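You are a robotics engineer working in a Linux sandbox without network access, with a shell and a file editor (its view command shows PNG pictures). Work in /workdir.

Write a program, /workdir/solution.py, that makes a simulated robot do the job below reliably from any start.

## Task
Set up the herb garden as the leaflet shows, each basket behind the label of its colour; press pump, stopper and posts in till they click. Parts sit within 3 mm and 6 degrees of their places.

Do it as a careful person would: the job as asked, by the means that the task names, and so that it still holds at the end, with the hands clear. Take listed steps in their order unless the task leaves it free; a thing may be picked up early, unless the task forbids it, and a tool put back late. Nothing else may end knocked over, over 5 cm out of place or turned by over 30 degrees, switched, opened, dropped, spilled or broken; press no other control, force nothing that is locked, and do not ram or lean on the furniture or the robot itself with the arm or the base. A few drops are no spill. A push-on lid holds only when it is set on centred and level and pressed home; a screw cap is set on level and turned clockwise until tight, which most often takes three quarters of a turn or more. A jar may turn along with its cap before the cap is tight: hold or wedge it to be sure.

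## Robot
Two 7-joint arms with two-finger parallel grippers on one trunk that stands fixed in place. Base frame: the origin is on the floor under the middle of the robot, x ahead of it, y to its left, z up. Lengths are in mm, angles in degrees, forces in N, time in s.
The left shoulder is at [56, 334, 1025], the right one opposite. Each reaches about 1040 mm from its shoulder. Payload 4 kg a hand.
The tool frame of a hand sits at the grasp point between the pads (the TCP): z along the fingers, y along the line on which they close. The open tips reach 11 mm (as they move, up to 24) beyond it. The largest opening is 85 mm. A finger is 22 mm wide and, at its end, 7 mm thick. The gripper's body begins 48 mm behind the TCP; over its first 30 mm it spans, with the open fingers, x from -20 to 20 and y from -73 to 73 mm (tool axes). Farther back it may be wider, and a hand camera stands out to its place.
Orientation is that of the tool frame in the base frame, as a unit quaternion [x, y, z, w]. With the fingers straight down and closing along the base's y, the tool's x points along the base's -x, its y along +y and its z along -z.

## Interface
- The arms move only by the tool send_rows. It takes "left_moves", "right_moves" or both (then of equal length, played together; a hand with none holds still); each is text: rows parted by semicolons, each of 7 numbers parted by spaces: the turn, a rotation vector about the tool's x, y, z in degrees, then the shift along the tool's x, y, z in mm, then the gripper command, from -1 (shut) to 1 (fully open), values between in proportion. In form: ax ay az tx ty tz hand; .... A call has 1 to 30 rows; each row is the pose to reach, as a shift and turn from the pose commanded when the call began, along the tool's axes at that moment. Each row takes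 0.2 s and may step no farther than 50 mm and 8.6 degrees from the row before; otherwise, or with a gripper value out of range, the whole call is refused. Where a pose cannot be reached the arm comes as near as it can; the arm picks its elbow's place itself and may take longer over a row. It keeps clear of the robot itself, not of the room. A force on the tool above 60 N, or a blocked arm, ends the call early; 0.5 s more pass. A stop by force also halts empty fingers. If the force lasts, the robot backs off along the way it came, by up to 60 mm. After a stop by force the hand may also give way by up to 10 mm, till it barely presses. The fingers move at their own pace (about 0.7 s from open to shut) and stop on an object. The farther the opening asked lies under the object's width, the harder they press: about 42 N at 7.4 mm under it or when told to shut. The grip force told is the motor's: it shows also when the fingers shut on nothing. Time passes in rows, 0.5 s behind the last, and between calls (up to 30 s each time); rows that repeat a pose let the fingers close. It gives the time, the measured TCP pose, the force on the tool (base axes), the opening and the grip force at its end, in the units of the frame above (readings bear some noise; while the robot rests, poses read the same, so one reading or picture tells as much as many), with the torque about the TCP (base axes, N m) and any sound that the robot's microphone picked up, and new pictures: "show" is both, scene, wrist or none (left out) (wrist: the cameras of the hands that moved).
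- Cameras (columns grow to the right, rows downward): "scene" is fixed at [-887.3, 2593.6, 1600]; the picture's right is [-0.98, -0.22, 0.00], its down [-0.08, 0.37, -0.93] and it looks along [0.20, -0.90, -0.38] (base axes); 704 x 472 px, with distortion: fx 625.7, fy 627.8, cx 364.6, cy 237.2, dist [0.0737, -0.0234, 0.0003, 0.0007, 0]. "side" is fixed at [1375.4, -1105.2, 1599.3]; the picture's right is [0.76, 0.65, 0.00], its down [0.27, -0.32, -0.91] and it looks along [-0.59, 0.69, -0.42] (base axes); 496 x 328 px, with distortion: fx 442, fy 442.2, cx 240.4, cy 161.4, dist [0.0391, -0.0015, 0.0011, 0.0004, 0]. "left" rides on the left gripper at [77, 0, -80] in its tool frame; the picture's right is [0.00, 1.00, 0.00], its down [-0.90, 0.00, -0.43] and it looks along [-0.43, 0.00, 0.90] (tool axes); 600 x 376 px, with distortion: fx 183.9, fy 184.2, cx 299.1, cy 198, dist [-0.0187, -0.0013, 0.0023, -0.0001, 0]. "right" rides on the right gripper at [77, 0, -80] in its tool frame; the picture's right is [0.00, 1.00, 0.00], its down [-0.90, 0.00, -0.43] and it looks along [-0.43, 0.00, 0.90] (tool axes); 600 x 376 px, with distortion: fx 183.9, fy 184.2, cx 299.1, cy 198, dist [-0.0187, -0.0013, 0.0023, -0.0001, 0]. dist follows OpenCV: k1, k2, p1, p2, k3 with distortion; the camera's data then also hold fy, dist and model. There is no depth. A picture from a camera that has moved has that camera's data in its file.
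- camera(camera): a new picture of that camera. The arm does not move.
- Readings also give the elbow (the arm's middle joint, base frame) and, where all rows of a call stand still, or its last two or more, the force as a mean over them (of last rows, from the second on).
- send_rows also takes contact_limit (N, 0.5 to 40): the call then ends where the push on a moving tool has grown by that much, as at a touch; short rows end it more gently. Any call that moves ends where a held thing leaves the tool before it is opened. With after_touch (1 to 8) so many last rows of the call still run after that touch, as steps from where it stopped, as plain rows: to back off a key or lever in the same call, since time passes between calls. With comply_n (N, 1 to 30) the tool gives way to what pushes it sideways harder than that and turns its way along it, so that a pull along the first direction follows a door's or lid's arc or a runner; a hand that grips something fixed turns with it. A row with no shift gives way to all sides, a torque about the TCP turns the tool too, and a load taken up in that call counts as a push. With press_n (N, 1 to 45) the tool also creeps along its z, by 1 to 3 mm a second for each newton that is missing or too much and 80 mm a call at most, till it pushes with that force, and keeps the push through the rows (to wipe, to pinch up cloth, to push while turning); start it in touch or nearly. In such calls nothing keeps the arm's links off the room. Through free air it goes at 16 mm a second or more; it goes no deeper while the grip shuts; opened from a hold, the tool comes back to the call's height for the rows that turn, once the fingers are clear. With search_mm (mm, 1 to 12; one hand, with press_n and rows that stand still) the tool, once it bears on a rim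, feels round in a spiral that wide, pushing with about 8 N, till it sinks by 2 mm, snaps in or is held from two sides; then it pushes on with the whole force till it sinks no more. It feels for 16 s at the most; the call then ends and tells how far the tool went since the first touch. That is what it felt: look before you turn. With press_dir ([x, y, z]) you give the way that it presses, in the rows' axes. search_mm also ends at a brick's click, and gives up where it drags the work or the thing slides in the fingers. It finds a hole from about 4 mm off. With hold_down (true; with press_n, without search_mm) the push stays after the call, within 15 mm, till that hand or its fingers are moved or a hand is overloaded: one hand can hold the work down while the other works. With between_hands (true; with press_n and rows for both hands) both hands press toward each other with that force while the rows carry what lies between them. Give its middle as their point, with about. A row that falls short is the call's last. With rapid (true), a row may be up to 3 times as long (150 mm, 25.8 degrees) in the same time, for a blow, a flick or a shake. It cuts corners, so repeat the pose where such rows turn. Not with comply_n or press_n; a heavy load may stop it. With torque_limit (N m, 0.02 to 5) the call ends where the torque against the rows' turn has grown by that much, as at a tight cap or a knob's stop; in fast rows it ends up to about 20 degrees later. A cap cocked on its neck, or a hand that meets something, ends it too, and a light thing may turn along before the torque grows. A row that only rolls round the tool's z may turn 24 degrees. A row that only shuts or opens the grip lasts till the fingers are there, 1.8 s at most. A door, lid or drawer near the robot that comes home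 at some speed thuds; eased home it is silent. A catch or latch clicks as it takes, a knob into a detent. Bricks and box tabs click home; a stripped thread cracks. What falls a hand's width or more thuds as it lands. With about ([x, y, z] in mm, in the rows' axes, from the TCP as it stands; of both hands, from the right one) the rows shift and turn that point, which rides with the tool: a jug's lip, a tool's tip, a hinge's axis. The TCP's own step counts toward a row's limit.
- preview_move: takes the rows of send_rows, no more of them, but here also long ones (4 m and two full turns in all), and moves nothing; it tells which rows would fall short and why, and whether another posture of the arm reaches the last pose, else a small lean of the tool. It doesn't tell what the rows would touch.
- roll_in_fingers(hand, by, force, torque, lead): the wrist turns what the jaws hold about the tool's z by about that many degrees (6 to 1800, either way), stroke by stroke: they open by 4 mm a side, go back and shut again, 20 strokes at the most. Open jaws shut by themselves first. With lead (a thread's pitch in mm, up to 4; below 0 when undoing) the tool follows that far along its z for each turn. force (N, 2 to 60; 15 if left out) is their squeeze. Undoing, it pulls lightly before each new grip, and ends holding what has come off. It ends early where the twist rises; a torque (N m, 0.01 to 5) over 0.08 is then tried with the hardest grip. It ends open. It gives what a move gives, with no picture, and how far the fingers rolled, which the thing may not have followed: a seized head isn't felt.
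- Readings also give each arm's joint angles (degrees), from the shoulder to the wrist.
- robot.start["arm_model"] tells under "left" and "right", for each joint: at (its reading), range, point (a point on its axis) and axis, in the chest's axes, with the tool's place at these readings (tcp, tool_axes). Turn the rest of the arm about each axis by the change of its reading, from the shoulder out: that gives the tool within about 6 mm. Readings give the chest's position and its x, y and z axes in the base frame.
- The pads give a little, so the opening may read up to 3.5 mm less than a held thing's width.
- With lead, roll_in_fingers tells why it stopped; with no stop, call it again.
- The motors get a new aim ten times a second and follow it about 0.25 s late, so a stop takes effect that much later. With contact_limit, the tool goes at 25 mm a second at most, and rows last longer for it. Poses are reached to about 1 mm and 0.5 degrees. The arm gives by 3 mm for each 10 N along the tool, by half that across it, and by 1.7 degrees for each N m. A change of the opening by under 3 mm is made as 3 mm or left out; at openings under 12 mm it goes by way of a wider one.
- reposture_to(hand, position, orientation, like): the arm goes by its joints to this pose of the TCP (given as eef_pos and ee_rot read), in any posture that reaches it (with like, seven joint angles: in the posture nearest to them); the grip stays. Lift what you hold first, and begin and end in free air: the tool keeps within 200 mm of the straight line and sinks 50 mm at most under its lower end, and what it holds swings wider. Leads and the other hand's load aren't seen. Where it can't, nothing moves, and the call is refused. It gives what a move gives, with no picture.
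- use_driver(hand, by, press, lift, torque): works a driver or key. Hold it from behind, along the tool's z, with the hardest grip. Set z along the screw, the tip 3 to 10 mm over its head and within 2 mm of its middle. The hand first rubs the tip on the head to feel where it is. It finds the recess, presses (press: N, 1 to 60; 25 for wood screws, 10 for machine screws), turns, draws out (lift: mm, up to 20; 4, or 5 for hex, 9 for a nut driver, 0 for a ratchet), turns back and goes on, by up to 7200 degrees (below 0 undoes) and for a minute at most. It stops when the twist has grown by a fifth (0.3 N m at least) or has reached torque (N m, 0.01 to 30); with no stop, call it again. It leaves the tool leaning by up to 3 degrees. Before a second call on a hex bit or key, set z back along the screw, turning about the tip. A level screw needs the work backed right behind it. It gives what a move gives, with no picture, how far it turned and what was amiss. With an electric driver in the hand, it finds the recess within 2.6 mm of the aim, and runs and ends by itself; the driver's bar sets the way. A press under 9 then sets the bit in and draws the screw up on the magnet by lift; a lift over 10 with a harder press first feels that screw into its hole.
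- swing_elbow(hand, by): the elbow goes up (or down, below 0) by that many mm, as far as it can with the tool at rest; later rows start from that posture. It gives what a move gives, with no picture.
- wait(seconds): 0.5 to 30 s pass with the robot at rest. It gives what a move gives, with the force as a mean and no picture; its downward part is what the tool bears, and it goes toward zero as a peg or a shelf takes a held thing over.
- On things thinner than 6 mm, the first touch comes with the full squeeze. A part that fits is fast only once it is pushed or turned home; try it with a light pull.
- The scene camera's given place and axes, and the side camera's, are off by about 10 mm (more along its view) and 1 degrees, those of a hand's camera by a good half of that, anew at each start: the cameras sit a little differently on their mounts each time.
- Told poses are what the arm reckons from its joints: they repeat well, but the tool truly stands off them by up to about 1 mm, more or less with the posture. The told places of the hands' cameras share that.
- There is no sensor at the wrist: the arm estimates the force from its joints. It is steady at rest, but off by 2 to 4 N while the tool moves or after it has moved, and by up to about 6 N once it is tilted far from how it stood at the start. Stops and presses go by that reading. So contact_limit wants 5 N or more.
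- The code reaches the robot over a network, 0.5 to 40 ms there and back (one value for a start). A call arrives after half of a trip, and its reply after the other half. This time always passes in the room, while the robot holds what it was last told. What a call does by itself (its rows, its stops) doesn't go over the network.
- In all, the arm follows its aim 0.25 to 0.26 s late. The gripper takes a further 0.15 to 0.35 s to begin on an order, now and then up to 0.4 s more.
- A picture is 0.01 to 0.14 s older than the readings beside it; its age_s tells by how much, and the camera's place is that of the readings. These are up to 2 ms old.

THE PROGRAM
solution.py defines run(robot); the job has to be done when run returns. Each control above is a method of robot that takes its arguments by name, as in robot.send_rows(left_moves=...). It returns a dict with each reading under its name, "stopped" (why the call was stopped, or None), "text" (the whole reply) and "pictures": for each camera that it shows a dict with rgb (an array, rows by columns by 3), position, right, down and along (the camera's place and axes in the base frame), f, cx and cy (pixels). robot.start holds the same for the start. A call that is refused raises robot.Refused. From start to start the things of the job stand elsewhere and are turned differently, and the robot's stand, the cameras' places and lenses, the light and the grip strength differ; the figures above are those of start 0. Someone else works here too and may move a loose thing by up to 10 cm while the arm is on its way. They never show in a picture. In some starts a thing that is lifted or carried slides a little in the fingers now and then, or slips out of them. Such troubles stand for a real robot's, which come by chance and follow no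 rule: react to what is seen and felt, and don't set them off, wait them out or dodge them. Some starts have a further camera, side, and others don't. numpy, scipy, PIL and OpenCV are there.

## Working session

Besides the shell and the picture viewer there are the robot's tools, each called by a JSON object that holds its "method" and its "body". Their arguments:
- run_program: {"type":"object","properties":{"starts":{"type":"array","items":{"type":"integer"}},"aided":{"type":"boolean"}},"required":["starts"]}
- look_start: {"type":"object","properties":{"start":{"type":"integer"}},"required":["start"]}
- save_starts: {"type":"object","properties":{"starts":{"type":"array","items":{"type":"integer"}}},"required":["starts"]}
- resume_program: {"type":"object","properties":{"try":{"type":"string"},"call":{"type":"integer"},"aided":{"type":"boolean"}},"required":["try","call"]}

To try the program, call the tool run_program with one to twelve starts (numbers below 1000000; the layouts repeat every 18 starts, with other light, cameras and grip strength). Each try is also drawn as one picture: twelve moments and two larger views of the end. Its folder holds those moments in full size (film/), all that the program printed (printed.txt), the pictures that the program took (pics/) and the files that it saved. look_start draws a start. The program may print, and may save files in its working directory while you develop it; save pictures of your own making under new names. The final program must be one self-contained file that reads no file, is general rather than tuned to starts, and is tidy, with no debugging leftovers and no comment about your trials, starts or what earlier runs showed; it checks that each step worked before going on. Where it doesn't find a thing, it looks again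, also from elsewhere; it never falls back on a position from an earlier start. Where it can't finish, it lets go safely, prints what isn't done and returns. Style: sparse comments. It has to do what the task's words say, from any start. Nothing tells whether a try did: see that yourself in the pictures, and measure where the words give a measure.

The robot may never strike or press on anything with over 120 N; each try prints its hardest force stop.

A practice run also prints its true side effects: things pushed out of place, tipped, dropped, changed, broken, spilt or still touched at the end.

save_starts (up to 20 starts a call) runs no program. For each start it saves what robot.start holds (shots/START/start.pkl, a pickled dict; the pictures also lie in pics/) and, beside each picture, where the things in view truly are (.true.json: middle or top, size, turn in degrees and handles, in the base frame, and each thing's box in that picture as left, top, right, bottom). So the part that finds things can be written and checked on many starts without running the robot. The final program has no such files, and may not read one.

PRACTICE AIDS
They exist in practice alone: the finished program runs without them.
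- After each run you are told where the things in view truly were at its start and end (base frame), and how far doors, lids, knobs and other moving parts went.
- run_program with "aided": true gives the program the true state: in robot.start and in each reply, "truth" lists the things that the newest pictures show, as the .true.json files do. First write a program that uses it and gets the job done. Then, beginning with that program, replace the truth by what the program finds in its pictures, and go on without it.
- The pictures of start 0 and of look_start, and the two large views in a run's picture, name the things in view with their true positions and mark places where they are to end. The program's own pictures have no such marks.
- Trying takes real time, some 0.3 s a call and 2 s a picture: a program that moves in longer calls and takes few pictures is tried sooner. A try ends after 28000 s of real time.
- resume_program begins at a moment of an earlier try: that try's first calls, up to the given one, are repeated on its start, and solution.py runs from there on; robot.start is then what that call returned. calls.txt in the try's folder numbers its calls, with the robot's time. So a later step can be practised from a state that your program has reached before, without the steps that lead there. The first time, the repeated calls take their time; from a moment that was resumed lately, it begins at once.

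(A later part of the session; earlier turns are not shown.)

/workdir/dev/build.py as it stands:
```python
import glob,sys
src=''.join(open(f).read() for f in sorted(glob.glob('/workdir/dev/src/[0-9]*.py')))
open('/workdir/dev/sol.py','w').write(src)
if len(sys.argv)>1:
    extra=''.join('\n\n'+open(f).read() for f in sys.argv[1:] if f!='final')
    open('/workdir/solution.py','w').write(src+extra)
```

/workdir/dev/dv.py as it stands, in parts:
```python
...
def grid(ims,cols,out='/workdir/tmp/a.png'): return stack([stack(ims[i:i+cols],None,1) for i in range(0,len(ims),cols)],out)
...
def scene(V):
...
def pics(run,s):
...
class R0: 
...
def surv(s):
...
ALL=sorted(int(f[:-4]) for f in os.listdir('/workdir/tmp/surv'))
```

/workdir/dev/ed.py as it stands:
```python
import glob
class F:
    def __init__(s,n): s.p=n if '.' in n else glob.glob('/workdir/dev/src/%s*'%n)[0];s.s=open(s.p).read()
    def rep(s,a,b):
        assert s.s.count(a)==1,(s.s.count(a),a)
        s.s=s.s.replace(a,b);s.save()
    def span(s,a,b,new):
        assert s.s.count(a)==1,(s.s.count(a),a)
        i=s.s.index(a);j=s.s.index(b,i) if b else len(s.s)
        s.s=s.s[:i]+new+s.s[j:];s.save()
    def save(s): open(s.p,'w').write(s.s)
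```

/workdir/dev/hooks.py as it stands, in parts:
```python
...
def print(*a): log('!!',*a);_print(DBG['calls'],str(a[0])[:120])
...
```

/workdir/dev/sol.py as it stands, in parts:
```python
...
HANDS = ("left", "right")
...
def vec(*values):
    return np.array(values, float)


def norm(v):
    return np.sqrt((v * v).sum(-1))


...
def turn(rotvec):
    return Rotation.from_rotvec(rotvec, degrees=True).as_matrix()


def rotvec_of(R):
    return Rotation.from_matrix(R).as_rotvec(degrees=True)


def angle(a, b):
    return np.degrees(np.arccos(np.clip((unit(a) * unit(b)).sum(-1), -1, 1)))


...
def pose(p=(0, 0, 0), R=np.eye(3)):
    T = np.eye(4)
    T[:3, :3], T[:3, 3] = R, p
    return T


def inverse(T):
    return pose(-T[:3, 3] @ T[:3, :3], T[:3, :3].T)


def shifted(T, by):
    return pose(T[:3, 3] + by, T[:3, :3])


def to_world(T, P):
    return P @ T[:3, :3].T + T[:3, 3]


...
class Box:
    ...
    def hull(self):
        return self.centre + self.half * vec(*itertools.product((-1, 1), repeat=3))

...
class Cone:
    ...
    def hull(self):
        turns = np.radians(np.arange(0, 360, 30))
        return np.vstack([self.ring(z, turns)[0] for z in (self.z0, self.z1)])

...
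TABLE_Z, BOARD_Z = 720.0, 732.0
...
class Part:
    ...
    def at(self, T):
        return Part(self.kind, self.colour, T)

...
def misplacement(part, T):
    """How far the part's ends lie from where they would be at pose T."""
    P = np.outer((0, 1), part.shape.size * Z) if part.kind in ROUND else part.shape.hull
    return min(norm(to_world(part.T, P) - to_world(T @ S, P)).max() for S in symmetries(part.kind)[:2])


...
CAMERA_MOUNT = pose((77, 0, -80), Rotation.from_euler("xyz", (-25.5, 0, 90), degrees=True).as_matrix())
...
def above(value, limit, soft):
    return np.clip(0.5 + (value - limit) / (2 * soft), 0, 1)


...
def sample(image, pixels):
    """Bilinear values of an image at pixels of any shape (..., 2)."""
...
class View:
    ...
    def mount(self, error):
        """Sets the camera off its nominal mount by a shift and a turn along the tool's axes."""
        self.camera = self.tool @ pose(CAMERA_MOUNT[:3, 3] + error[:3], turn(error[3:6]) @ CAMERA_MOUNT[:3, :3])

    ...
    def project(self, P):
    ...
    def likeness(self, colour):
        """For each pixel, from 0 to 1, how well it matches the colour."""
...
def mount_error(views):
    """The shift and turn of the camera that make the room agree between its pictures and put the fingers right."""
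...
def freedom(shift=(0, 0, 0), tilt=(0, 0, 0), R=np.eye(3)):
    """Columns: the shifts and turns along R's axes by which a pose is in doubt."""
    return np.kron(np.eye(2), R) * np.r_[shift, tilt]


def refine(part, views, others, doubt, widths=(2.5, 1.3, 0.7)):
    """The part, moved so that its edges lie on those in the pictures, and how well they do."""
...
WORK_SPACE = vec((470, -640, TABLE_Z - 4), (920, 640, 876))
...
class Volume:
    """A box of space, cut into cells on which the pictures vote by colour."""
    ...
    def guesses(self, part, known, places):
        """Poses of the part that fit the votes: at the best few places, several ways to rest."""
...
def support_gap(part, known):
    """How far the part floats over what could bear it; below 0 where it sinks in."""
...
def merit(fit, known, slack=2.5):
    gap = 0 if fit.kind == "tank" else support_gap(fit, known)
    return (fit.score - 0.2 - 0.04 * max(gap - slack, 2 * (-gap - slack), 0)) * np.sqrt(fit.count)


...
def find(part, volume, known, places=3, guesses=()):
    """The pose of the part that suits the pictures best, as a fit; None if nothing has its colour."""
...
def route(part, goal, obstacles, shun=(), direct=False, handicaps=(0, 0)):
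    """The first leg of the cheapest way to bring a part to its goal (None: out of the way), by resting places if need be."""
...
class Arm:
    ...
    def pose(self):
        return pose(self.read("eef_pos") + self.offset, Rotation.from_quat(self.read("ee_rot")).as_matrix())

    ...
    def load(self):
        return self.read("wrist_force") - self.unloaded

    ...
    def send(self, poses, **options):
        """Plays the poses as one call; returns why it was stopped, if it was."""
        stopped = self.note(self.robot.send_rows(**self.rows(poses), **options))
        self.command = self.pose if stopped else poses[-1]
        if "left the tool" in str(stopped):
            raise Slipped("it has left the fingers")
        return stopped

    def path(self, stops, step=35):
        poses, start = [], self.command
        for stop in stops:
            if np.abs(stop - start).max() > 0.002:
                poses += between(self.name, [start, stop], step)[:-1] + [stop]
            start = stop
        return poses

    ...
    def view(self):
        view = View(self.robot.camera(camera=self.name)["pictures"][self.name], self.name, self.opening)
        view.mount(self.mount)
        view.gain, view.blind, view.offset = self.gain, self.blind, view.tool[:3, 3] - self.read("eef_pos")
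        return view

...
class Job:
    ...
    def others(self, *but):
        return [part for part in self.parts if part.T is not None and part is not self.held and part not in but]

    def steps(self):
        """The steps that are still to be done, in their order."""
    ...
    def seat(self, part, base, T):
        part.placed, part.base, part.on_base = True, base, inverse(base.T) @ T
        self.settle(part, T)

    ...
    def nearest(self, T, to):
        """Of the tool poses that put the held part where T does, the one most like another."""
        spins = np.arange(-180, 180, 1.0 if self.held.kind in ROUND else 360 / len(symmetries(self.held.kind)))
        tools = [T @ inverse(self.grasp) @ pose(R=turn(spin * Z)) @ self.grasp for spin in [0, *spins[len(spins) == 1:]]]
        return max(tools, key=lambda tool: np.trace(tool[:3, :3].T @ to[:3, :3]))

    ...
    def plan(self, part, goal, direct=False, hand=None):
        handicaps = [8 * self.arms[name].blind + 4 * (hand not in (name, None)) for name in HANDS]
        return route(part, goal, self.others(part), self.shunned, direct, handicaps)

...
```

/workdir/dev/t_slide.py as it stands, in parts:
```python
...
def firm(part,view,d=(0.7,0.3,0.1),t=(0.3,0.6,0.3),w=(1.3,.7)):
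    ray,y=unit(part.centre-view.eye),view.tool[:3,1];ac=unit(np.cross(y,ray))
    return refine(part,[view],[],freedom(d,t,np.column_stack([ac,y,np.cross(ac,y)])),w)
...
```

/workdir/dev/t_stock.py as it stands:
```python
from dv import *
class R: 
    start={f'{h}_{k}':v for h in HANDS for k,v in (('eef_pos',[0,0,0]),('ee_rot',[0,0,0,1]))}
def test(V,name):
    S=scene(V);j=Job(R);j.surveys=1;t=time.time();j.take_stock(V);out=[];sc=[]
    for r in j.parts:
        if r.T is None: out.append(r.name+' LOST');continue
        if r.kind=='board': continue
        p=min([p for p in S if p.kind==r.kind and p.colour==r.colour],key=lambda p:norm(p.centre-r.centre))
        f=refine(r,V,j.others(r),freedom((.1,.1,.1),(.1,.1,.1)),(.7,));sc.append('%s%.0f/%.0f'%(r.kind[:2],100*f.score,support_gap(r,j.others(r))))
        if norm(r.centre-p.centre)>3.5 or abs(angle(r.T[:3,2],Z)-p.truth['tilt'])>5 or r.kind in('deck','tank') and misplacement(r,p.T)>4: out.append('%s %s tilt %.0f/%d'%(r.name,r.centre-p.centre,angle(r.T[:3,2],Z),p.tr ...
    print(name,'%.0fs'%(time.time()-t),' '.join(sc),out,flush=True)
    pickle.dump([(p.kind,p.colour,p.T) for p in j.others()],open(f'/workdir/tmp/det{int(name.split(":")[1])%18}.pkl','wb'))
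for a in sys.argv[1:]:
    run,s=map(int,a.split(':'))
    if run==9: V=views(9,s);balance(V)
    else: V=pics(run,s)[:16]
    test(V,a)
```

```bash
cd /workdir; grep -v "^left\|^right\|^chest" runs/034_start34/printed.txt | cut -c1-260 | head -12; grep "right_joint" runs/034_start34/printed.txt; python - <<'E'
import pickle
s=pickle.load(open('/workdir/shots/0/start.pkl','rb'))
print({k:v for k,v in s['arm_model']['right'].items() if k in('range',)}, s['arm_model']['right'].keys())
E
grep -B14 "heard snap" runs/033_start23/log.txt | cut -c1-150 | head -24
```

```text
start 135.9 [764.3  84.3 771.3] [0. 0. 0.] [-0.5 -3.1 28.7] [26. 21. 33.] None None []
30 138.6 [764.2  84.2 772.5] [ 0.1 -0.4 -0.1] [-0.6 -3.5  3.5] [28. 30. 35.] stopped in row 8 (right hand): the arm was blocked; the commanded pose is now the measured one None ['left_mean force', 'right_mean force', 'stops so far', 'stopped in row 8 (right ha
time_s: 138.6
stops so far: 1
stopped in row 8 (right hand): the arm was blocked; the commanded pose is now the measured one
34 140.7 [763.1  84.5 770.3] [ 0.7 -2.6 -0.1] [-2.2 -2.7 33.4] [ 0. 15. 24.] None None ['left_mean force', 'right_mean force', 'stops so far']
38 143.3 [764.1  84.3 768.1] [ 0.8 -3.1 -0.1] [-0.9 -2.1  4.5] [20. 37. 28.] stopped in row 8 (right hand): the arm was blocked; the commanded pose is now the measured one snap ['left_mean force', 'right_mean force', 'heard', 'stops so far', 'stopped in row 8 
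42 146.0 [763.9  83.8 766.6] [ 1.1 -3.1  0.3] [-2.2 -4.8  8.2] [29. 46. 41.] stopped in row 8 (right hand): the arm was blocked (hand on something outside); the commanded pose is now the measured one None ['left_mean force', 'right_mean force', 'stops so far',
45 148.6 [763.9  84.1 767.6] [ 1.6 -3.8  0.1] [ 0.5 -2.5  7. ] [ 9. 71. 24.] stopped in row 8 (right hand): the arm was blocked (hand on something outside); the commanded pose is now the measured one pop ['left_mean force', 'right_mean force', 'heard', 'stops 
1 152.1 [767.2  85.9 778. ] [ 1.7 -3.8  0.1] [ 2.2 -2.1  3.2] [21. 71. 35.] None None ['left_mean force', 'right_mean force', 'stops so far']
time_s: 152.1
stops so far: 4
right_joint angles: [28.6, 70.9, -27.8, 58.2, 85.6, 44.1, 87.3]
right_joint angles: [30.7, 69.1, -21.4, 61.8, 88.9, 39.5, 78.5]
{'range': [[-175.0, 175.0], [-126.0, 126.0], [-175.0, 175.0], [2.0, 145.0], [-175.0, 175.0], [-117.0, 117.0], [-175.0, 175.0]]} dict_keys(['at', 'range', 'point', 'axis', 'slides', 'tcp', 'tool_axes'])
[76 p20 286s]    down left 8.9 xy [0.8 0.5] load [-0.7  0.9  2. ] w 40.0 STOP
[79 p20 296s]    down left 5.6 xy [0.1 0. ] load [ 1.  -0.4  1.8] w 40.0 STOP
[80 p20 299s]    bear [-3.7 -2.8  9.3] [765.9 -16.1 772.8] [-0.4 -0.2 -7.9] [20. -7.  8.] 
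[81 p20 302s]    bear [-2.3 -2.3 12.1] [765.7 -16.1 772.7] [ -1.5  -1.1 -11.9] [10. -8.  1.] 
[82 p20 304s]    bear [-3.5 -2.6 15.2] [765.7 -16.2 772.7] [ -2.5  -1.9 -15. ] [ 9. -7.  3.] 
[83 p20 306s]    bear [-3.1 -2.7 17. ] [765.6 -16.2 772.6] [ -3.5  -2.7 -16.9] [ 10. -13.   3.] 
[84 p20 308s]    bear [-1.5 -1.9 18.2] [765.4 -16.3 772.5] [ -4.4  -3.6 -18.9] [  8. -20.   3.] 
[85 p20 310s]    bear [-1.8 -1.6 20.1] [765.3 -16.3 772.4] [ -5.1  -4.4 -20.9] [  8. -23.   5.] 
[86 p20 312s]    bear [-0.5 -0.9 21.8] [765.1 -16.7 772.2] [ -5.8  -4.7 -22.8] [  8. -21.   6.] 
[87 p20 314s]    bear [-0.6 -1.1 23.6] [765.1 -16.9 772. ] [ -6.4  -5.1 -24.8] [ 19. -20.  12.] 
[88 p20 316s]    bear [-0.1 -0.1 25.3] [764.9 -17.  771.9] [ -6.8  -5.7 -26.9] [ 19. -28.   6.] 
[89 p20 318s]    bear [-1.4 -0.8 27.6] [764.9 -17.1 771.8] [ -7.3  -6.  -28.9] [ 16. -28.   5.] 
[90 p20 320s]    bear [-0.7 -0.6 29.3] [764.8 -17.1 771.7] [ -8.   -6.6 -30.9] [ 14. -34.   7.] 
[91 p20 322s]    bear [-1.5 -1.  31.7] [764.8 -17.  771.7] [ -8.7  -7.3 -33. ] [  5. -27.   6.] 
[92 p20 325s]    stop stopped in row 1 (right hand): the arm was blocked; the commanded pose is now the measured one heard snap
--
[116 p24 374s]    down left 3.9 xy [ 0.4 -0.4] load [-0.6  1.4  3.2] w 50.0 STOP
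[125 p26 384s]   CONFIRM deck True [ 0.3 -0.1 -0.1] mis 0.6 deck 0.66/995 err[2.5 1.5 0.8] tilt 0/0 yaw -89.8/-90
[133 p28 397s] INSPECT stopper right [657.2  62.8 743.1] err[ 0.2 -1.2  0.1] tilt 0/0 stopper 0.86/187
[138 p29 404s]    down left -0.4 xy [-0.3  0.3] load [ 0.6 -0.8  2. ] w 33.7 
[140 p29 409s]   picked c12 tilt19 tw-21 d620 last w 14.5/14.0 f 47.5 [ 35  59  -2  67  16  36 -32] stopper 0.84/110
[143 p30 416s]   inhand [-0.1  0.  -0. ] [ 0.  -0.1  0. ] 0.60  TRUE[ 0.3 -1.2 -0.2] tilt 1/0
[145 p31 419s]   inhand [0. 0. 0.] [-0.  -0.1 -0. ] 0.55  TRUE[ 1.  -1.4 -0.2] tilt 1/0
[145 p31 419s]   over tilt20 tw-4 d670 [ 17  59  -8  48  11  53 -10] tank 0.56/115 deck 0.65/336 err[ 0.8 -0.9  0.8] tilt 0/0 yaw -89.9/-90
```

```bash
cd /workdir/dev; python - <<'E'
from ed import F
f=F('40');f.rep("above(-np.abs(b - 0.03), -0.2, 0.06) * above(-np.abs(r + 0.08), -0.12, 0.04)","above(-np.abs(b - 0.04), -0.2, 0.06) * above(-np.abs(r + 0.075), -0.13, 0.04)")
f=F('55')
f.rep('''def levelled(fit, views, known):''','''def outlet_seen(fit, views):
    """From 0 to 1, how well the pictures show a pump's outlet where the fit has it."""
    P = to_world(fit.T, np.outer((29, 32, 35), Z))
    return np.mean([sample(view.likeness("blue"), view.project(P)) for view in views]) if fit.kind == "pump" else 0


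def levelled(fit, views, known):''')
f.span('    doubt, rough = freedom((6, 6, 6)',None,'''    def nearest(T):
        return sorted(volume.views, key=lambda view: norm(view.eye - T[:3, 3]))[:9]

    def rank(fit, slack):
        familiar = part.T is not None and misplacement(fit, part.T) < 5
        return merit(fit, known, slack) + 8 * outlet_seen(fit, nearest(fit.T)) + familiar

    doubt, stride = freedom((6, 6, 6), (10, 10, 10)), 1 + (len(volume.views) > 5)
    rough = [refine(part.at(T), nearest(T)[::stride], known, doubt, (4, 2.5, 1.5)) for T in [*guesses, *volume.guesses(part, known, places)]]
    rough.sort(key=lambda fit: -rank(fit, 4))
    distinct = [fit for i, fit in enumerate(rough) if all(misplacement(fit, other.T) > 3 for other in rough[:i])]
    fits = [levelled(refine(fit, volume.views, known, doubt), volume.views, known) for fit in distinct[:4]]
    return max(fits, key=lambda fit: rank(fit, 2.5), default=None)
''')
f=F('60');f.rep("REACH + 2 * slack","REACH + 6 * slack");f.rep('"stopper": (0, 117)','"stopper": (0, 30, 117)')
f.rep("# The tilts at which a part can be let go. The dome is too top-heavy to lie; from a slant it falls on its rim.","# The tilts at which a part can be let go. From a slant of 30 degrees, dome and stopper fall upright.")
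f=F('70');f.rep("self.send(self.path([shifted(self.command, depth * (lean - Z) - bend)], 3))","self.send(self.path([shifted(self.command, depth * (lean - Z) - bend)], 3), contact_limit=40)")
f=F('80');f.rep("((), (37, 39), (38, 41, 46))","((38,), (38, 41, 44), (40, 44, 48, 52))")
f.rep("max(firm.score + 0.14, 0.45)","max(firm.score + 0.14, 0.52)")
f.span('''        doubt = freedom((3, 3, 1.5), Z) if base is self.tank''','''        if fit.score > 0.25:''','''        others = [*self.others(base), *hiding]
        doubt = freedom((3, 3, 1.5), Z) if base is self.tank else freedom((1, 1, 0.5), 0.5 * Z)
        searches = [(1, 0.7), (2, 1, 0.7), (4, 2, 1, 0.7)][:3 if base is self.tank else 1]
        fits = [refine(base, views, others, doubt, widths) for widths in searches]
        fit = max(fits, key=lambda fit: fit.score - 0.02 * max(norm(fit.centre - base.centre) - 3, 0))
''')
E
cat > t_74.py <<'E'
from dv import *
V=pics(33,74)
for i in (111,112):
    j=Job(R0);v=V[i];j.parts=v.parts;j.tank=v.parts[0];j.board=v.parts[1];print(j.tank.centre)
    h=v.held
    for w in [(1, 0.7), (2, 1, 0.7), (4, 2, 1, 0.7)]:
        f=refine(j.tank,[v],[*j.others(j.tank),h],freedom((3,3,1.5),Z),w);print(f.centre,f.score,f.count)
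E
python t_74.py; sed -i 's/    if run==9: V=views(9,s);balance(V)/    if run==0: V=surv(s)\n    elif run==9: V=views(9,s);balance(V)/' t_stock.py; (python t_stock.py 0:74 0:28 0:4 0:35 0:17 0:12 0:7 0:23 0:2 0:3 0:5 0:8 > /tmp/a.txt 2>&1 &) ; sleep 4; python t_stock.py 0:0 0:1 0:9 0:11 0:13 0:15 0:16 0:24 0:27 0:31 0:34 0:47; sleep 5; cat /tmp/a.txt
```

```text
[752.84  84.46 763.48]
[752.77  84.35 763.3 ] 0.3580522351483908 129
[752.77  84.35 763.3 ] 0.3610233449356927 129
[746.11  84.37 763.35] 0.3716410593752003 128
[746.04  84.37 763.32]
[745.96  84.31 763.24] 0.42001596783585887 130
[745.96  84.31 763.25] 0.42080488215403 130
[745.96  84.31 763.24] 0.4210504045404795 130
0:0 41s ta65/0 de58/-0 ba71/-0 ba56/-0 ba57/-0 ba59/0 pu59/0 st74/-1 pl76/1 pl65/0 pl60/0 do66/-0 do68/-0 do49/-0 po46/1 po44/1 []
0:1 40s ta65/-0 de62/-0 ba78/-1 ba64/-0 ba66/-0 ba62/-0 pu71/0 st81/-1 pl83/1 pl76/0 pl81/1 do72/-1 do82/-0 do60/-1 po51/0 po50/0 []
0:74 39s ta51/1 ba57/-0 ba63/0 ba64/0 ba61/1 pu45/1 st67/-0 pl75/1 pl67/0 pl73/2 do71/0 do46/-1 do44/-0 po54/0 po49/1 ['deck LOST']
0:28 41s ta52/1 de62/1 ba59/1 ba61/1 ba64/0 ba59/1 pu64/1 st77/-0 pl75/1 pl62/1 pl64/2 do57/0 do62/-0 do57/-0 po57/0 po56/0 []
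0:4 37s ta53/-1 de59/-1 ba59/-1 ba56/-1 ba59/-1 ba54/-1 pu60/-1 st69/-2 pl61/-1 pl56/-1 pl50/-1 do76/-1 do57/-2 do60/-2 po40/-0 po39/-0 []Traceback (most recent call last):
  File "/workdir/dev/t_stock.py", line 19, in <module>
    test(V,a)
    ~~~~^^^^^
  File "/workdir/dev/t_stock.py", line 5, in test
    S=scene(V);j=Job(R);j.surveys=1;t=time.time();j.take_stock(V);out=[];sc=[]
                                                  ~~~~~~~~~~~~^^^
  File "/workdir/dev/sol.py", line 1444, in take_stock
    raise Setback("the tank is not to be seen")
sol.Setback: the tank is not to be seen
```

```bash
cd /workdir/dev; cat > t_a.py <<'E'
from dv import *
ims=[]
for s,i,c in ((9,2,'white'),(35,10,'white'),(74,10,'grey'),(74,1,'grey')):
    V=surv(s);v=V[i];ims+=[v.rgb[:260],np.dstack([v.likeness(c)*255]*3).astype(np.uint8)[:260]]
grid(ims,2)
_r=sol.refine
for s,k in ((9,'tank'),(35,'tank'),(74,'deck')):
    V=surv(s);S=scene(V);p=[p for p in S if p.kind==k][0];known=[] if k=='tank' else [p for p in S if p.kind in('tank','board')]
    f=refine(p,V,known,freedom((2,2,2),(1,1,1)));print(s,k,'true',f.centre,f.score,f.count,merit(f,known))
    vol=Volume(V,*WORK_SPACE)
    for T in vol.guesses(Part(k),known,3): print('   guess',p.at(T).centre,rotvec_of(T[:3,:3]))
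    f=find(Part(k),vol,known,3);print(f.centre,rotvec_of(f.T[:3,:3]),f.score,f.count)
E
python t_a.py
```

```text
9 tank true [756.35  39.21 762.47] 0.33483056561001906 6487 10.859511894609694
   guess [757.   42.  764.5] [0. 0. 0.]
[756.29  39.22 762.51] [ 0.   -0.   -0.14] 0.32849121024107203 6484
35 tank true [752.89  36.12 764.37] 0.5141797908216573 6666 25.651389834554678
   guess [749.   34.  764.5] [0. 0. 0.]
[752.85  36.12 764.39] [-0.   -0.    0.06] 0.511648223054673 6668
74 deck true [739.28 364.78 747.26] 0.5386850381944124 4618 23.015635759995725
   guess [758.  368.  746.5] [0. 0. 0.]
   guess [740.58 360.   755.06] [-178.46    0.     23.49]
   guess [750.  368.  746.5] [  -0.   -0. -174.]
   guess [743.42 368.   755.06] [  0. 165.   0.]
   guess [710.  368.  746.5] [0. 0. 0.]
   guess [710.  368.  746.5] [  0.   0. 180.]
   guess [700.61 359.7  755.06] [175.96  18.49 -23.17]
   guess [711.35 376.44 755.06] [-25.84 163.12   3.4 ]
   guess [686.  392.  746.5] [ -0.  -0. -90.]
   guess [686.  392.  746.5] [ 0.  0. 90.]
   guess [732.58 344.   755.06] [-178.46    0.     23.49]
   guess [742.  320.  746.5] [0. 0. 0.]
   guess [742.  344.  777.5] [  0.   0. 180.]
[711.77 364.78 747.57] [  0.     0.   179.78] 0.32532677451644193 4697
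```

View /workdir/tmp/a.png

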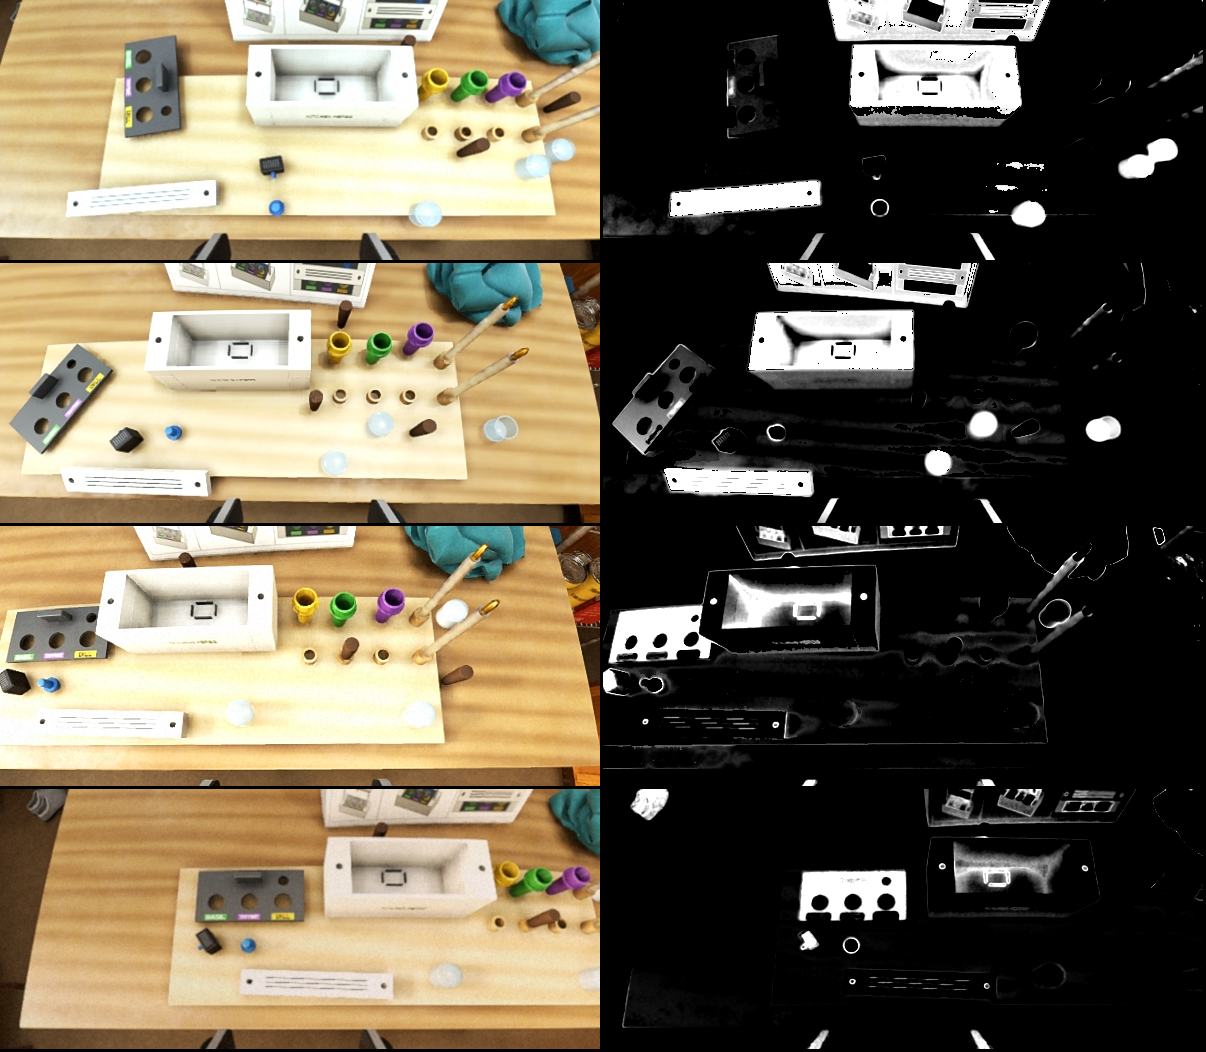

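```bash
cd /workdir/dev; pkill -f t_stock; cat /tmp/a.txt | tail -8; python - <<'E'
from ed import F
f=F('55')
f.rep('''    anchor = body.centre
    if kind == "tank":
        anchor, P[:, 2] = vec(25, 118, 61), 61
''','''    anchor = {"tank": vec(25, 118, 61), "deck": vec(8, 34, 9)}.get(kind, body.centre)
    if kind == "tank":
        P[:, 2] = anchor[2]
''')
E
cat > t_a.py <<'E'
from dv import *
for s in ALL:
    V=surv(s)
    for h in HANDS:
        W=[v for v in V if v.hand==h]
        if norm((inverse(W[0].tool)@W[0].camera)[:3,3]-CAMERA_MOUNT[:3,3])<0.01:
            m=mount_error(W);print(s,h,m)
            for v in W: v.mount(m)
    C=pickle.load(open(f'/workdir/tmp/surv/{s}.pkl','rb'))
    for c,v in zip(C,V): c['camera']=v.camera
    pickle.dump(C,open(f'/workdir/tmp/surv/{s}.pkl','wb'))
E
python t_a.py; cat > allstock.sh <<'E'
(python t_stock.py 0:74 0:28 0:4 0:35 0:17 0:12 0:7 0:23 0:2 0:3 0:5 0:8 > /tmp/a.txt 2>&1 &) ; sleep 4; python t_stock.py 0:0 0:1 0:9 0:11 0:13 0:15 0:16 0:24 0:27 0:31 0:34 0:47; sleep 8; cat /tmp/a.txt
E
bash allstock.sh
```

```text
0:74 39s ta51/1 ba57/-0 ba63/0 ba64/0 ba61/1 pu45/1 st67/-0 pl75/1 pl67/0 pl73/2 do71/0 do46/-1 do44/-0 po54/0 po49/1 ['deck LOST']
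0:28 41s ta52/1 de62/1 ba59/1 ba61/1 ba64/0 ba59/1 pu64/1 st77/-0 pl75/1 pl62/1 pl64/2 do57/0 do62/-0 do57/-0 po57/0 po56/0 []
0:4 37s ta53/-1 de59/-1 ba59/-1 ba56/-1 ba59/-1 ba54/-1 pu60/-1 st69/-2 pl61/-1 pl56/-1 pl50/-1 do76/-1 do57/-2 do60/-2 po40/-0 po39/-0 []
0:35 37s ta61/-0 de58/-1 ba65/-1 ba65/0 ba64/0 ba64/0 pu62/1 st71/-0 pl81/1 pl67/1 pl70/1 do69/2 do52/0 do50/0 po60/0 po59/1 []
5 left [ 1.99  8.05 -0.66  0.37  0.12  0.29]
9 left [-0.12  2.63 -4.74 -0.19  0.43  0.04]
16 left [ 5.85  2.83 -0.71  0.09  0.3  -0.2 ]
0:0 36s ta65/0 de58/-0 ba71/-0 ba56/-0 ba57/-0 ba59/0 pu59/0 st74/-1 pl76/1 pl65/0 pl60/0 do66/-0 do68/-0 do49/-0 po46/1 po44/1 []
0:1 36s ta65/-0 de62/-0 ba78/-1 ba64/-0 ba66/-0 ba62/-0 pu71/0 st81/-1 pl83/1 pl76/0 pl81/1 do72/-1 do82/-0 do60/-1 po51/0 po50/0 []
0:9 38s ta64/0 de59/1 ba72/0 ba61/0 ba62/-0 ba60/0 pu62/0 st73/-0 pl82/1 pl79/1 pl67/0 do66/-1 do72/-1 do57/-1 po54/0 po49/1 []
0:11 39s ta64/-0 de55/-0 ba64/-1 ba66/-1 ba63/-1 ba64/-0 pu58/-1 st68/-1 pl81/-0 pl73/0 pl77/-0 do58/-2 do56/-3 do65/-2 po62/0 po57/-0 []
0:13 38s ta65/-0 de60/-0 ba76/-1 ba67/-0 ba68/-0 ba67/0 pu66/-0 st74/-0 pl81/1 pl73/1 pl69/-0 do65/-0 do64/0 do60/-0 po53/1 po49/1 []
0:15 38s ta64/-1 de59/-0 ba74/-1 ba69/-1 ba68/-1 ba66/-1 pu62/-0 st75/-1 pl75/-1 pl77/-0 pl81/0 do72/-1 do68/-1 do73/-2 po59/0 po51/0 []
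0:16 39s ta62/-1 de60/-1 ba78/-0 ba60/-2 ba60/-1 ba56/-2 pu65/-1 st74/-1 pl74/-1 pl69/-0 pl69/0 do56/-1 do55/-1 do53/-1 po55/-0 po51/-0 []
0:24 38s ta62/-1 de53/-1 ba71/-1 ba61/-1 ba61/-1 ba59/-0 pu63/-0 st71/-2 pl68/-0 pl69/0 pl74/1 do61/-1 do60/-0 do61/0 po56/0 po53/0 []
0:27 42s ta68/-0 de56/-1 ba78/-1 ba57/-0 ba57/-0 ba58/0 pu54/-0 st68/-0 pl81/0 pl75/0 pl64/0 do65/0 do71/-1 do56/-1 po48/0 po47/0 []
0:31 37s ta65/-1 de59/-1 ba68/-1 ba62/-1 ba63/-1 ba62/-1 pu62/-1 st71/-1 pl82/-0 pl73/-0 pl71/-1 do54/-1 do55/-0 do52/-1 po53/0 po51/0 []
0:34 39s ta70/-0 de62/-1 ba81/-1 ba67/-0 ba68/-0 ba62/-0 pu71/-0 st81/-1 pl87/1 pl75/0 pl78/1 do59/-0 do62/-0 do62/-0 po61/0 po56/0 []
0:47 41s ta52/0 de48/-0 ba60/-0 ba61/-0 ba62/-0 ba59/0 pu53/-2 st60/-0 pl66/1 pl63/0 pl61/0 do50/0 do59/-2 do64/-1 po59/1 po50/0 []
0:74 38s ta51/1 de54/1 ba57/-0 ba63/0 ba64/0 ba61/1 pu45/1 st67/-0 pl75/1 pl67/0 pl73/2 do71/0 do46/-1 do44/-0 po54/0 po49/1 []
0:28 38s ta52/1 de62/1 ba59/1 ba61/1 ba64/0 ba59/1 pu64/1 st77/-0 pl75/1 pl62/1 pl64/2 do57/0 do62/-0 do57/-0 po57/0 po56/0 []
0:4 37s ta53/-1 de59/-1 ba59/-1 ba56/-1 ba59/-1 ba54/-1 pu60/-1 st69/-2 pl61/-1 pl56/-1 pl50/-1 do76/-1 do57/-2 do60/-2 po40/-0 po39/-0 []
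0:35 38s ta61/-0 de58/-1 ba65/-1 ba65/0 ba64/0 ba64/0 pu62/1 st71/-0 pl81/1 pl67/1 pl70/1 do69/2 do52/0 do50/0 po60/0 po59/1 []
0:17 37s ta55/1 de51/-0 ba64/-2 ba54/0 ba56/0 ba55/1 pu52/0 st63/-0 pl64/1 pl68/0 pl63/1 do69/0 do54/-1 do50/-1 po49/0 po46/1 []
0:12 33s ta66/0 de64/-0 ba79/-1 ba69/-0 ba66/-0 ba67/-0 pu70/-0 st81/-1 pl80/0 pl75/0 pl84/1 do68/-1 do61/-1 po66/1 po64/0 ['dome LOST']
0:7 37s ta66/-1 de60/-0 ba79/-1 ba69/-1 ba70/-1 ba67/-1 pu63/-1 st81/-1 pl79/-0 pl71/-0 pl66/-1 do68/-1 do70/-1 do83/-1 po57/-0 po50/-0 []
0:23 39s ta52/-1 de55/-0 ba74/-0 ba58/-1 ba59/-0 ba57/-0 pu52/-0 st65/-2 pl73/0 pl63/-0 pl62/-1 do56/-2 do55/-1 do57/-1 po59/-1 po60/-1 []
0:2 43s ta57/-0 de60/-1 ba70/-1 ba66/-0 ba67/0 ba65/-0 pu66/-2 st75/-1 pl72/1 pl67/0 pl60/0 do80/0 do68/-1 do62/-0 po53/1 po47/1 ['pump [ 1.19  0.68 -1.61] tilt 95/90']
0:3 38s ta66/-0 de61/-1 ba71/-2 ba67/0 ba66/0 ba68/0 pu65/-1 st75/-1 pl83/1 pl76/1 pl75/1 do66/-0 do75/-1 do58/0 po63/0 po56/1 []
0:5 42s ta61/-1 de58/-0 ba70/-0 ba63/-0 ba64/-1 ba61/-0 pu53/1 st71/-1 pl75/-0 pl67/-1 pl75/-0 do69/-1 do68/-1 do62/-1 po45/0 po43/-0 []
0:8 41s ta67/-1 de51/-1 ba68/-1 ba65/-1 ba66/-1 ba65/-1 pu55/-1 st72/-1 pl88/1 pl76/-0 pl81/-0 do61/-1 do66/-1 do67/-1 po59/0 po58/0 ['deck [ 1.65  0.6  -1.05] tilt 5/6']
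```

```bash
cd /workdir/dev; cat t_plan.py | head -40; cat > t_fall.py <<'E'
from dv import *
rng=np.random.default_rng(int(sys.argv[1]))
ATT={'pump':[(0,0),(0,90),(90,0),(0,143)],'stopper':[(0,0),(0,53),(0,117),(0,180)],'basket':[(0,0),(0,73),(0,180)],'plug':[(0,0),(0,85.6),(0,180)],'dome':[(0,0),(0,180)],'post':[(0,90)],'bar':[(0,0),(0,90),(0,180)],'deck':[(0,0),(0,167)]}
def job(layout,kind):
    j=Job(R0)
    for k,c,T in pickle.load(open(f'/workdir/tmp/det{layout}.pkl','rb')):
        next(p for p in j.parts if (p.kind,p.colour)==(k,c) and p.T is None).T=T
    skip=rng.integers(3 if kind in('basket','plug','dome') else 2 if kind=='post' else 1)
    for s in j.steps():
        p=next((p for p in j.others() if (p.kind,p.colour)==s[:2] and not p.placed),None)
        if p is None: return job((layout+1)%18,kind)
        if s.kind==kind:
            if not skip: return j,p,s
            skip-=1
        j.seat(p,s.base,s.base.T@s.seat)
def drop(j,p,att,region):
    for _ in range(300):
        R=turn(rng.uniform(0,360)*Z)@turn((*att,0));t=j.tank.T
        xy={'board':to_world(j.board.T,vec(rng.uniform(-135,135),rng.uniform(-420,420),12)),'table':vec(rng.uniform(490,860),rng.uniform(-520,520),TABLE_Z),
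            'tank':to_world(t,vec(rng.uniform(-40,40),rng.uniform(-90,90),6)),'deck':to_world(t,vec(rng.uniform(-45,45),rng.uniform(-100,100),69))}[region]
        T=pose(xy-R@p.shape.centre,R);T[2,3]=xy[2]-(p.shape.hull@R[2]).min();q=p.at(shifted(T,2*Z))
        if support_gap(q,j.others(p))>0.5: p.T=T;return True
for kind in sys.argv[3:]:
    for att in ATT[kind]:
        for region in ['board','table']+(['tank'] if kind=='pump' else ['deck'] if kind in('stopper','basket','plug','dome') else []):
            out=[]
            for n in range(int(sys.argv[2])):
                j,p,s=job(rng.integers(18),kind);goal=s.base.T@s.seat
                if not drop(j,p,att,region): continue
                c=p.centre;r='L'
                for k in range(1,6):
                    leg=j.plan(p,goal)
                    if not leg:
                        alone=route(p,goal,[o for o in j.others(p) if o.placed or o.kind in('tank','board')])
                        r='(%s%d %d,%d y%d)'%('room' if alone else 'X',k,c[0],c[1]-j.tank.T[1,3],np.degrees(np.arctan2(p.T[1,2],p.T[0,2])));break
                    if leg.last: r=str(k);break
                    p.T=leg.target
                    if abs(angle(p.T[:3,2],Z)-30)<1: p.T=pose((*p.T[:2,3],BOARD_Z))
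                out.append(r)
            print(kind,att,region,' '.join(out),flush=True)
E
ls ../tmp/det*.pkl | wc -l; for k in 6 10 14; do ls ../tmp/det$k.pkl; done
```

```text
from dv import *
import json
def layout(s):
    if os.path.exists(f'/workdir/tmp/det{s}.pkl'):
        S=[Part(*a) for a in pickle.load(open(f'/workdir/tmp/det{s}.pkl','rb'))];return S[1:]+S[:1]
    tr={}
    for k in range(s,78,18):
      for f in glob.glob(f'/workdir/shots/{k}/pics/*.true.json'):
        for t in json.load(open(f))['things']:
            if t['name'] in KIND and not any(n==t['name'] and norm(vec(*c)-t['centre'])<8 for n,c in tr): tr[t['name'],tuple(t['centre'])]=t
    S=[]
    for t in tr.values():
        p=Part(KIND[t['name']],COL.get(t['name']),tpose(t));p.truth=t;c=p.centre
        if t['tilt'] and p.kind in('plug','dome','bar'):
            R=turn(t['tilt']*X) if p.kind!='bar' else p.T[:3,:3]@turn(-t['tilt']*Y)
            if p.kind=='plug' and t['tilt']>80: R=turn(t['tilt']*Y*(1 if s==7 else 0)+t['tilt']*X*(s!=7))
            p.T=pose(c-R@p.shape.centre,R)
        S.append(p)
    if not any(p.kind=='board' for p in S):
        y=max(p.centre[1] for p in S if p.kind=='post')+398;S.append(Part('board',None,pose((670,y,720))))
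    B=[p for p in S if p.kind=='board'][0]
    return [p for p in S if p.kind!='tank']+[Part('tank',None,B.T@pose((84,0,12)))]
def desc(h,T): return '%s tilt%d tw%d d%d'%(h[0],angle(T[:3,2],-Z)*np.sign(T[2,0]+.01),twist_of(h,T)[0],norm(wrist_of(h,T)))
if __name__=='__main__':
  print(len(hand_points(40)),(hand_points(40)[:,1][:PAD_POINTS+2].round()).tolist()[-6:],{k:len(grasps(k)[0]) for k in HOLDS})
  for s in map(int,sys.argv[1:]):
    S=layout(s);tk=S[-1].T;dk=tk@pose((0,0,58));t0=time.time();out=[]
    steps=[('pump',None,tk@pose((*CRADLE,6))),('deck',None,dk),('stopper',None,dk@pose((*FILLER_SEAT,5)))]
    for k,z in(('basket',-25),('plug',-21),('dome',14)): steps+=[(k,c if k=='basket' else None,dk@pose((*at,z))) for c,at in zip(BASKET_COLOURS,BASKET_SEATS)]
    steps+=[('post',None,tk@pose((*at,47))) for at in POST_SEATS]+[('bar',None,tk@pose((0,0,168)))]
    for k,c,goal in steps:
        txt=''
        for n in range(5):
            C=[(route(p,goal,[o for o in S if o is not p]),p) for p in S if p.kind==k and p.colour==c and not p.placed]
            C=[x for x in C if x[0]]
            if not C: txt+=' NONE';break
            L,p=min(C,key=lambda x:x[0].cost);G=inverse(p.T)@L.pick;ob=[o for o in S if o is not p]
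            cs,tl=stances(k,L.target,G[None],vec(L.width),ob,[L.hand])
            pts=np.vstack([hand_points(round(L.width)),np.c_[to_local(G,p.shape.skin),0*p.shape.skin[:,0]]])
            w=way(L.hand,L.pick,tl[0,0],pts,ob)
17
../tmp/det6.pkl
../tmp/det10.pklls: cannot access '../tmp/det14.pkl': No such file or directory
```

```bash
cd /workdir/dev; sed -i 's/^def job(layout,kind):/def job(layout,kind):\n    if layout==14: layout=13/' t_fall.py; (timeout 560 python t_fall.py 1 8 pump stopper deck post > /tmp/a.txt 2>&1 &) ; sleep 4; timeout 560 python t_fall.py 2 8 basket plug dome bar; sleep 3; cat /tmp/a.txt
```

```text
basket (0, 0) board 1 1 1 1 1 1 1 1
basket (0, 0) table 1 1 1 1 1 1 1 1
basket (0, 0) deck 1 1 1 1 1 1 1 1
basket (0, 73) board 1 1 1 1 1 1 1 1
basket (0, 73) table 1 1 1 1 (X1 840,25 y-155) 1 1 (X1 849,31 y158)
basket (0, 73) deck 1 1 1 1 1 1 1 1
basket (0, 180) board 2 2 2 2 2 2 2 2
basket (0, 180) table 2 2 2 2 2 2 2 2
basket (0, 180) deck 2 2 2 2 2 2 2 2
plug (0, 0) board 1 1 1 1 1 1 1 1
plug (0, 0) table 1 1 1 1 1 1 1 1
plug (0, 0) deck 1 1 1 1 1 1 1 1
plug (0, 85.6) board 1 1 1 1 1 1 1 1
plug (0, 85.6) table 1 1 1 1 1 1 1 1
plug (0, 85.6) deck 2 (X1 782,51 y99) 1 1 2 1 2 2
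pump (0, 0) board 1 1 1 1 1 1 1 1
pump (0, 0) table 1 1 (X1 847,-29 y0) (X1 840,18 y0) 1 1 1 1
pump (0, 0) tank (X1 757,-61 y0) (X1 730,-71 y0) (X1 730,11 y0) 2 (X1 751,66 y0) 1 (X1 732,-73 y0) (X1 732,-58 y0)
pump (0, 90) board 2 1 2 1 1 2 2 (X1 737,172 y49)
pump (0, 90) table 2 2 2 2 2 1 (X1 834,87 y-142) 1
pump (0, 90) tank (X1 732,38 y-106) 2 (X1 742,62 y-35) (X1 754,-2 y-39) (X1 767,19 y85) (X1 731,-35 y12) 2 (X1 758,7 y100)
pump (90, 0) board (X1 742,-223 y65) 2 2 2 2 2 2 (X1 789,212 y-77)
pump (90, 0) table 2 2 (X1 773,-643 y-1) (X1 858,-290 y30) 2 2 (X1 835,-344 y-93) 2
pump (90, 0) tank (X1 766,32 y103) (X1 758,-68 y31) (X1 783,-17 y-71) (X1 785,-74 y-72) (X1 770,7 y-33) (X1 757,-50 y51) (X1 771,-31 y-97) (X1 743,33 y-62)
pump (0, 143) board 2 2 2 2 (room1 575,-243 y-126) (room1 563,192 y119) 2 2
pump (0, 143) table 3 (X1 847,3 y49) 2 2 2 2 3 2
pump (0, 143) tank (X1 757,-62 y-3) (X1 775,-44 y-163) (X1 763,0 y124) (X1 772,55 y84) (X1 750,43 y-138) (X1 758,2 y65) (X1 737,70 y166) 2
stopper (0, 0) board 1 1 1 1 1 1 1 1
stopper (0, 0) table 1 1 1 1 1 1 1 1
stopper (0, 0) deck 1 1 1 1 1 1 1 1
stopper (0, 53) board 1 1 1 1 1 1 1 1
stopper (0, 53) table 1 1 1 1 1 1 (room1 852,-91 y-61) 1
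stopper (0, 53) deck 1 1 1 1 1 1 1 1
```

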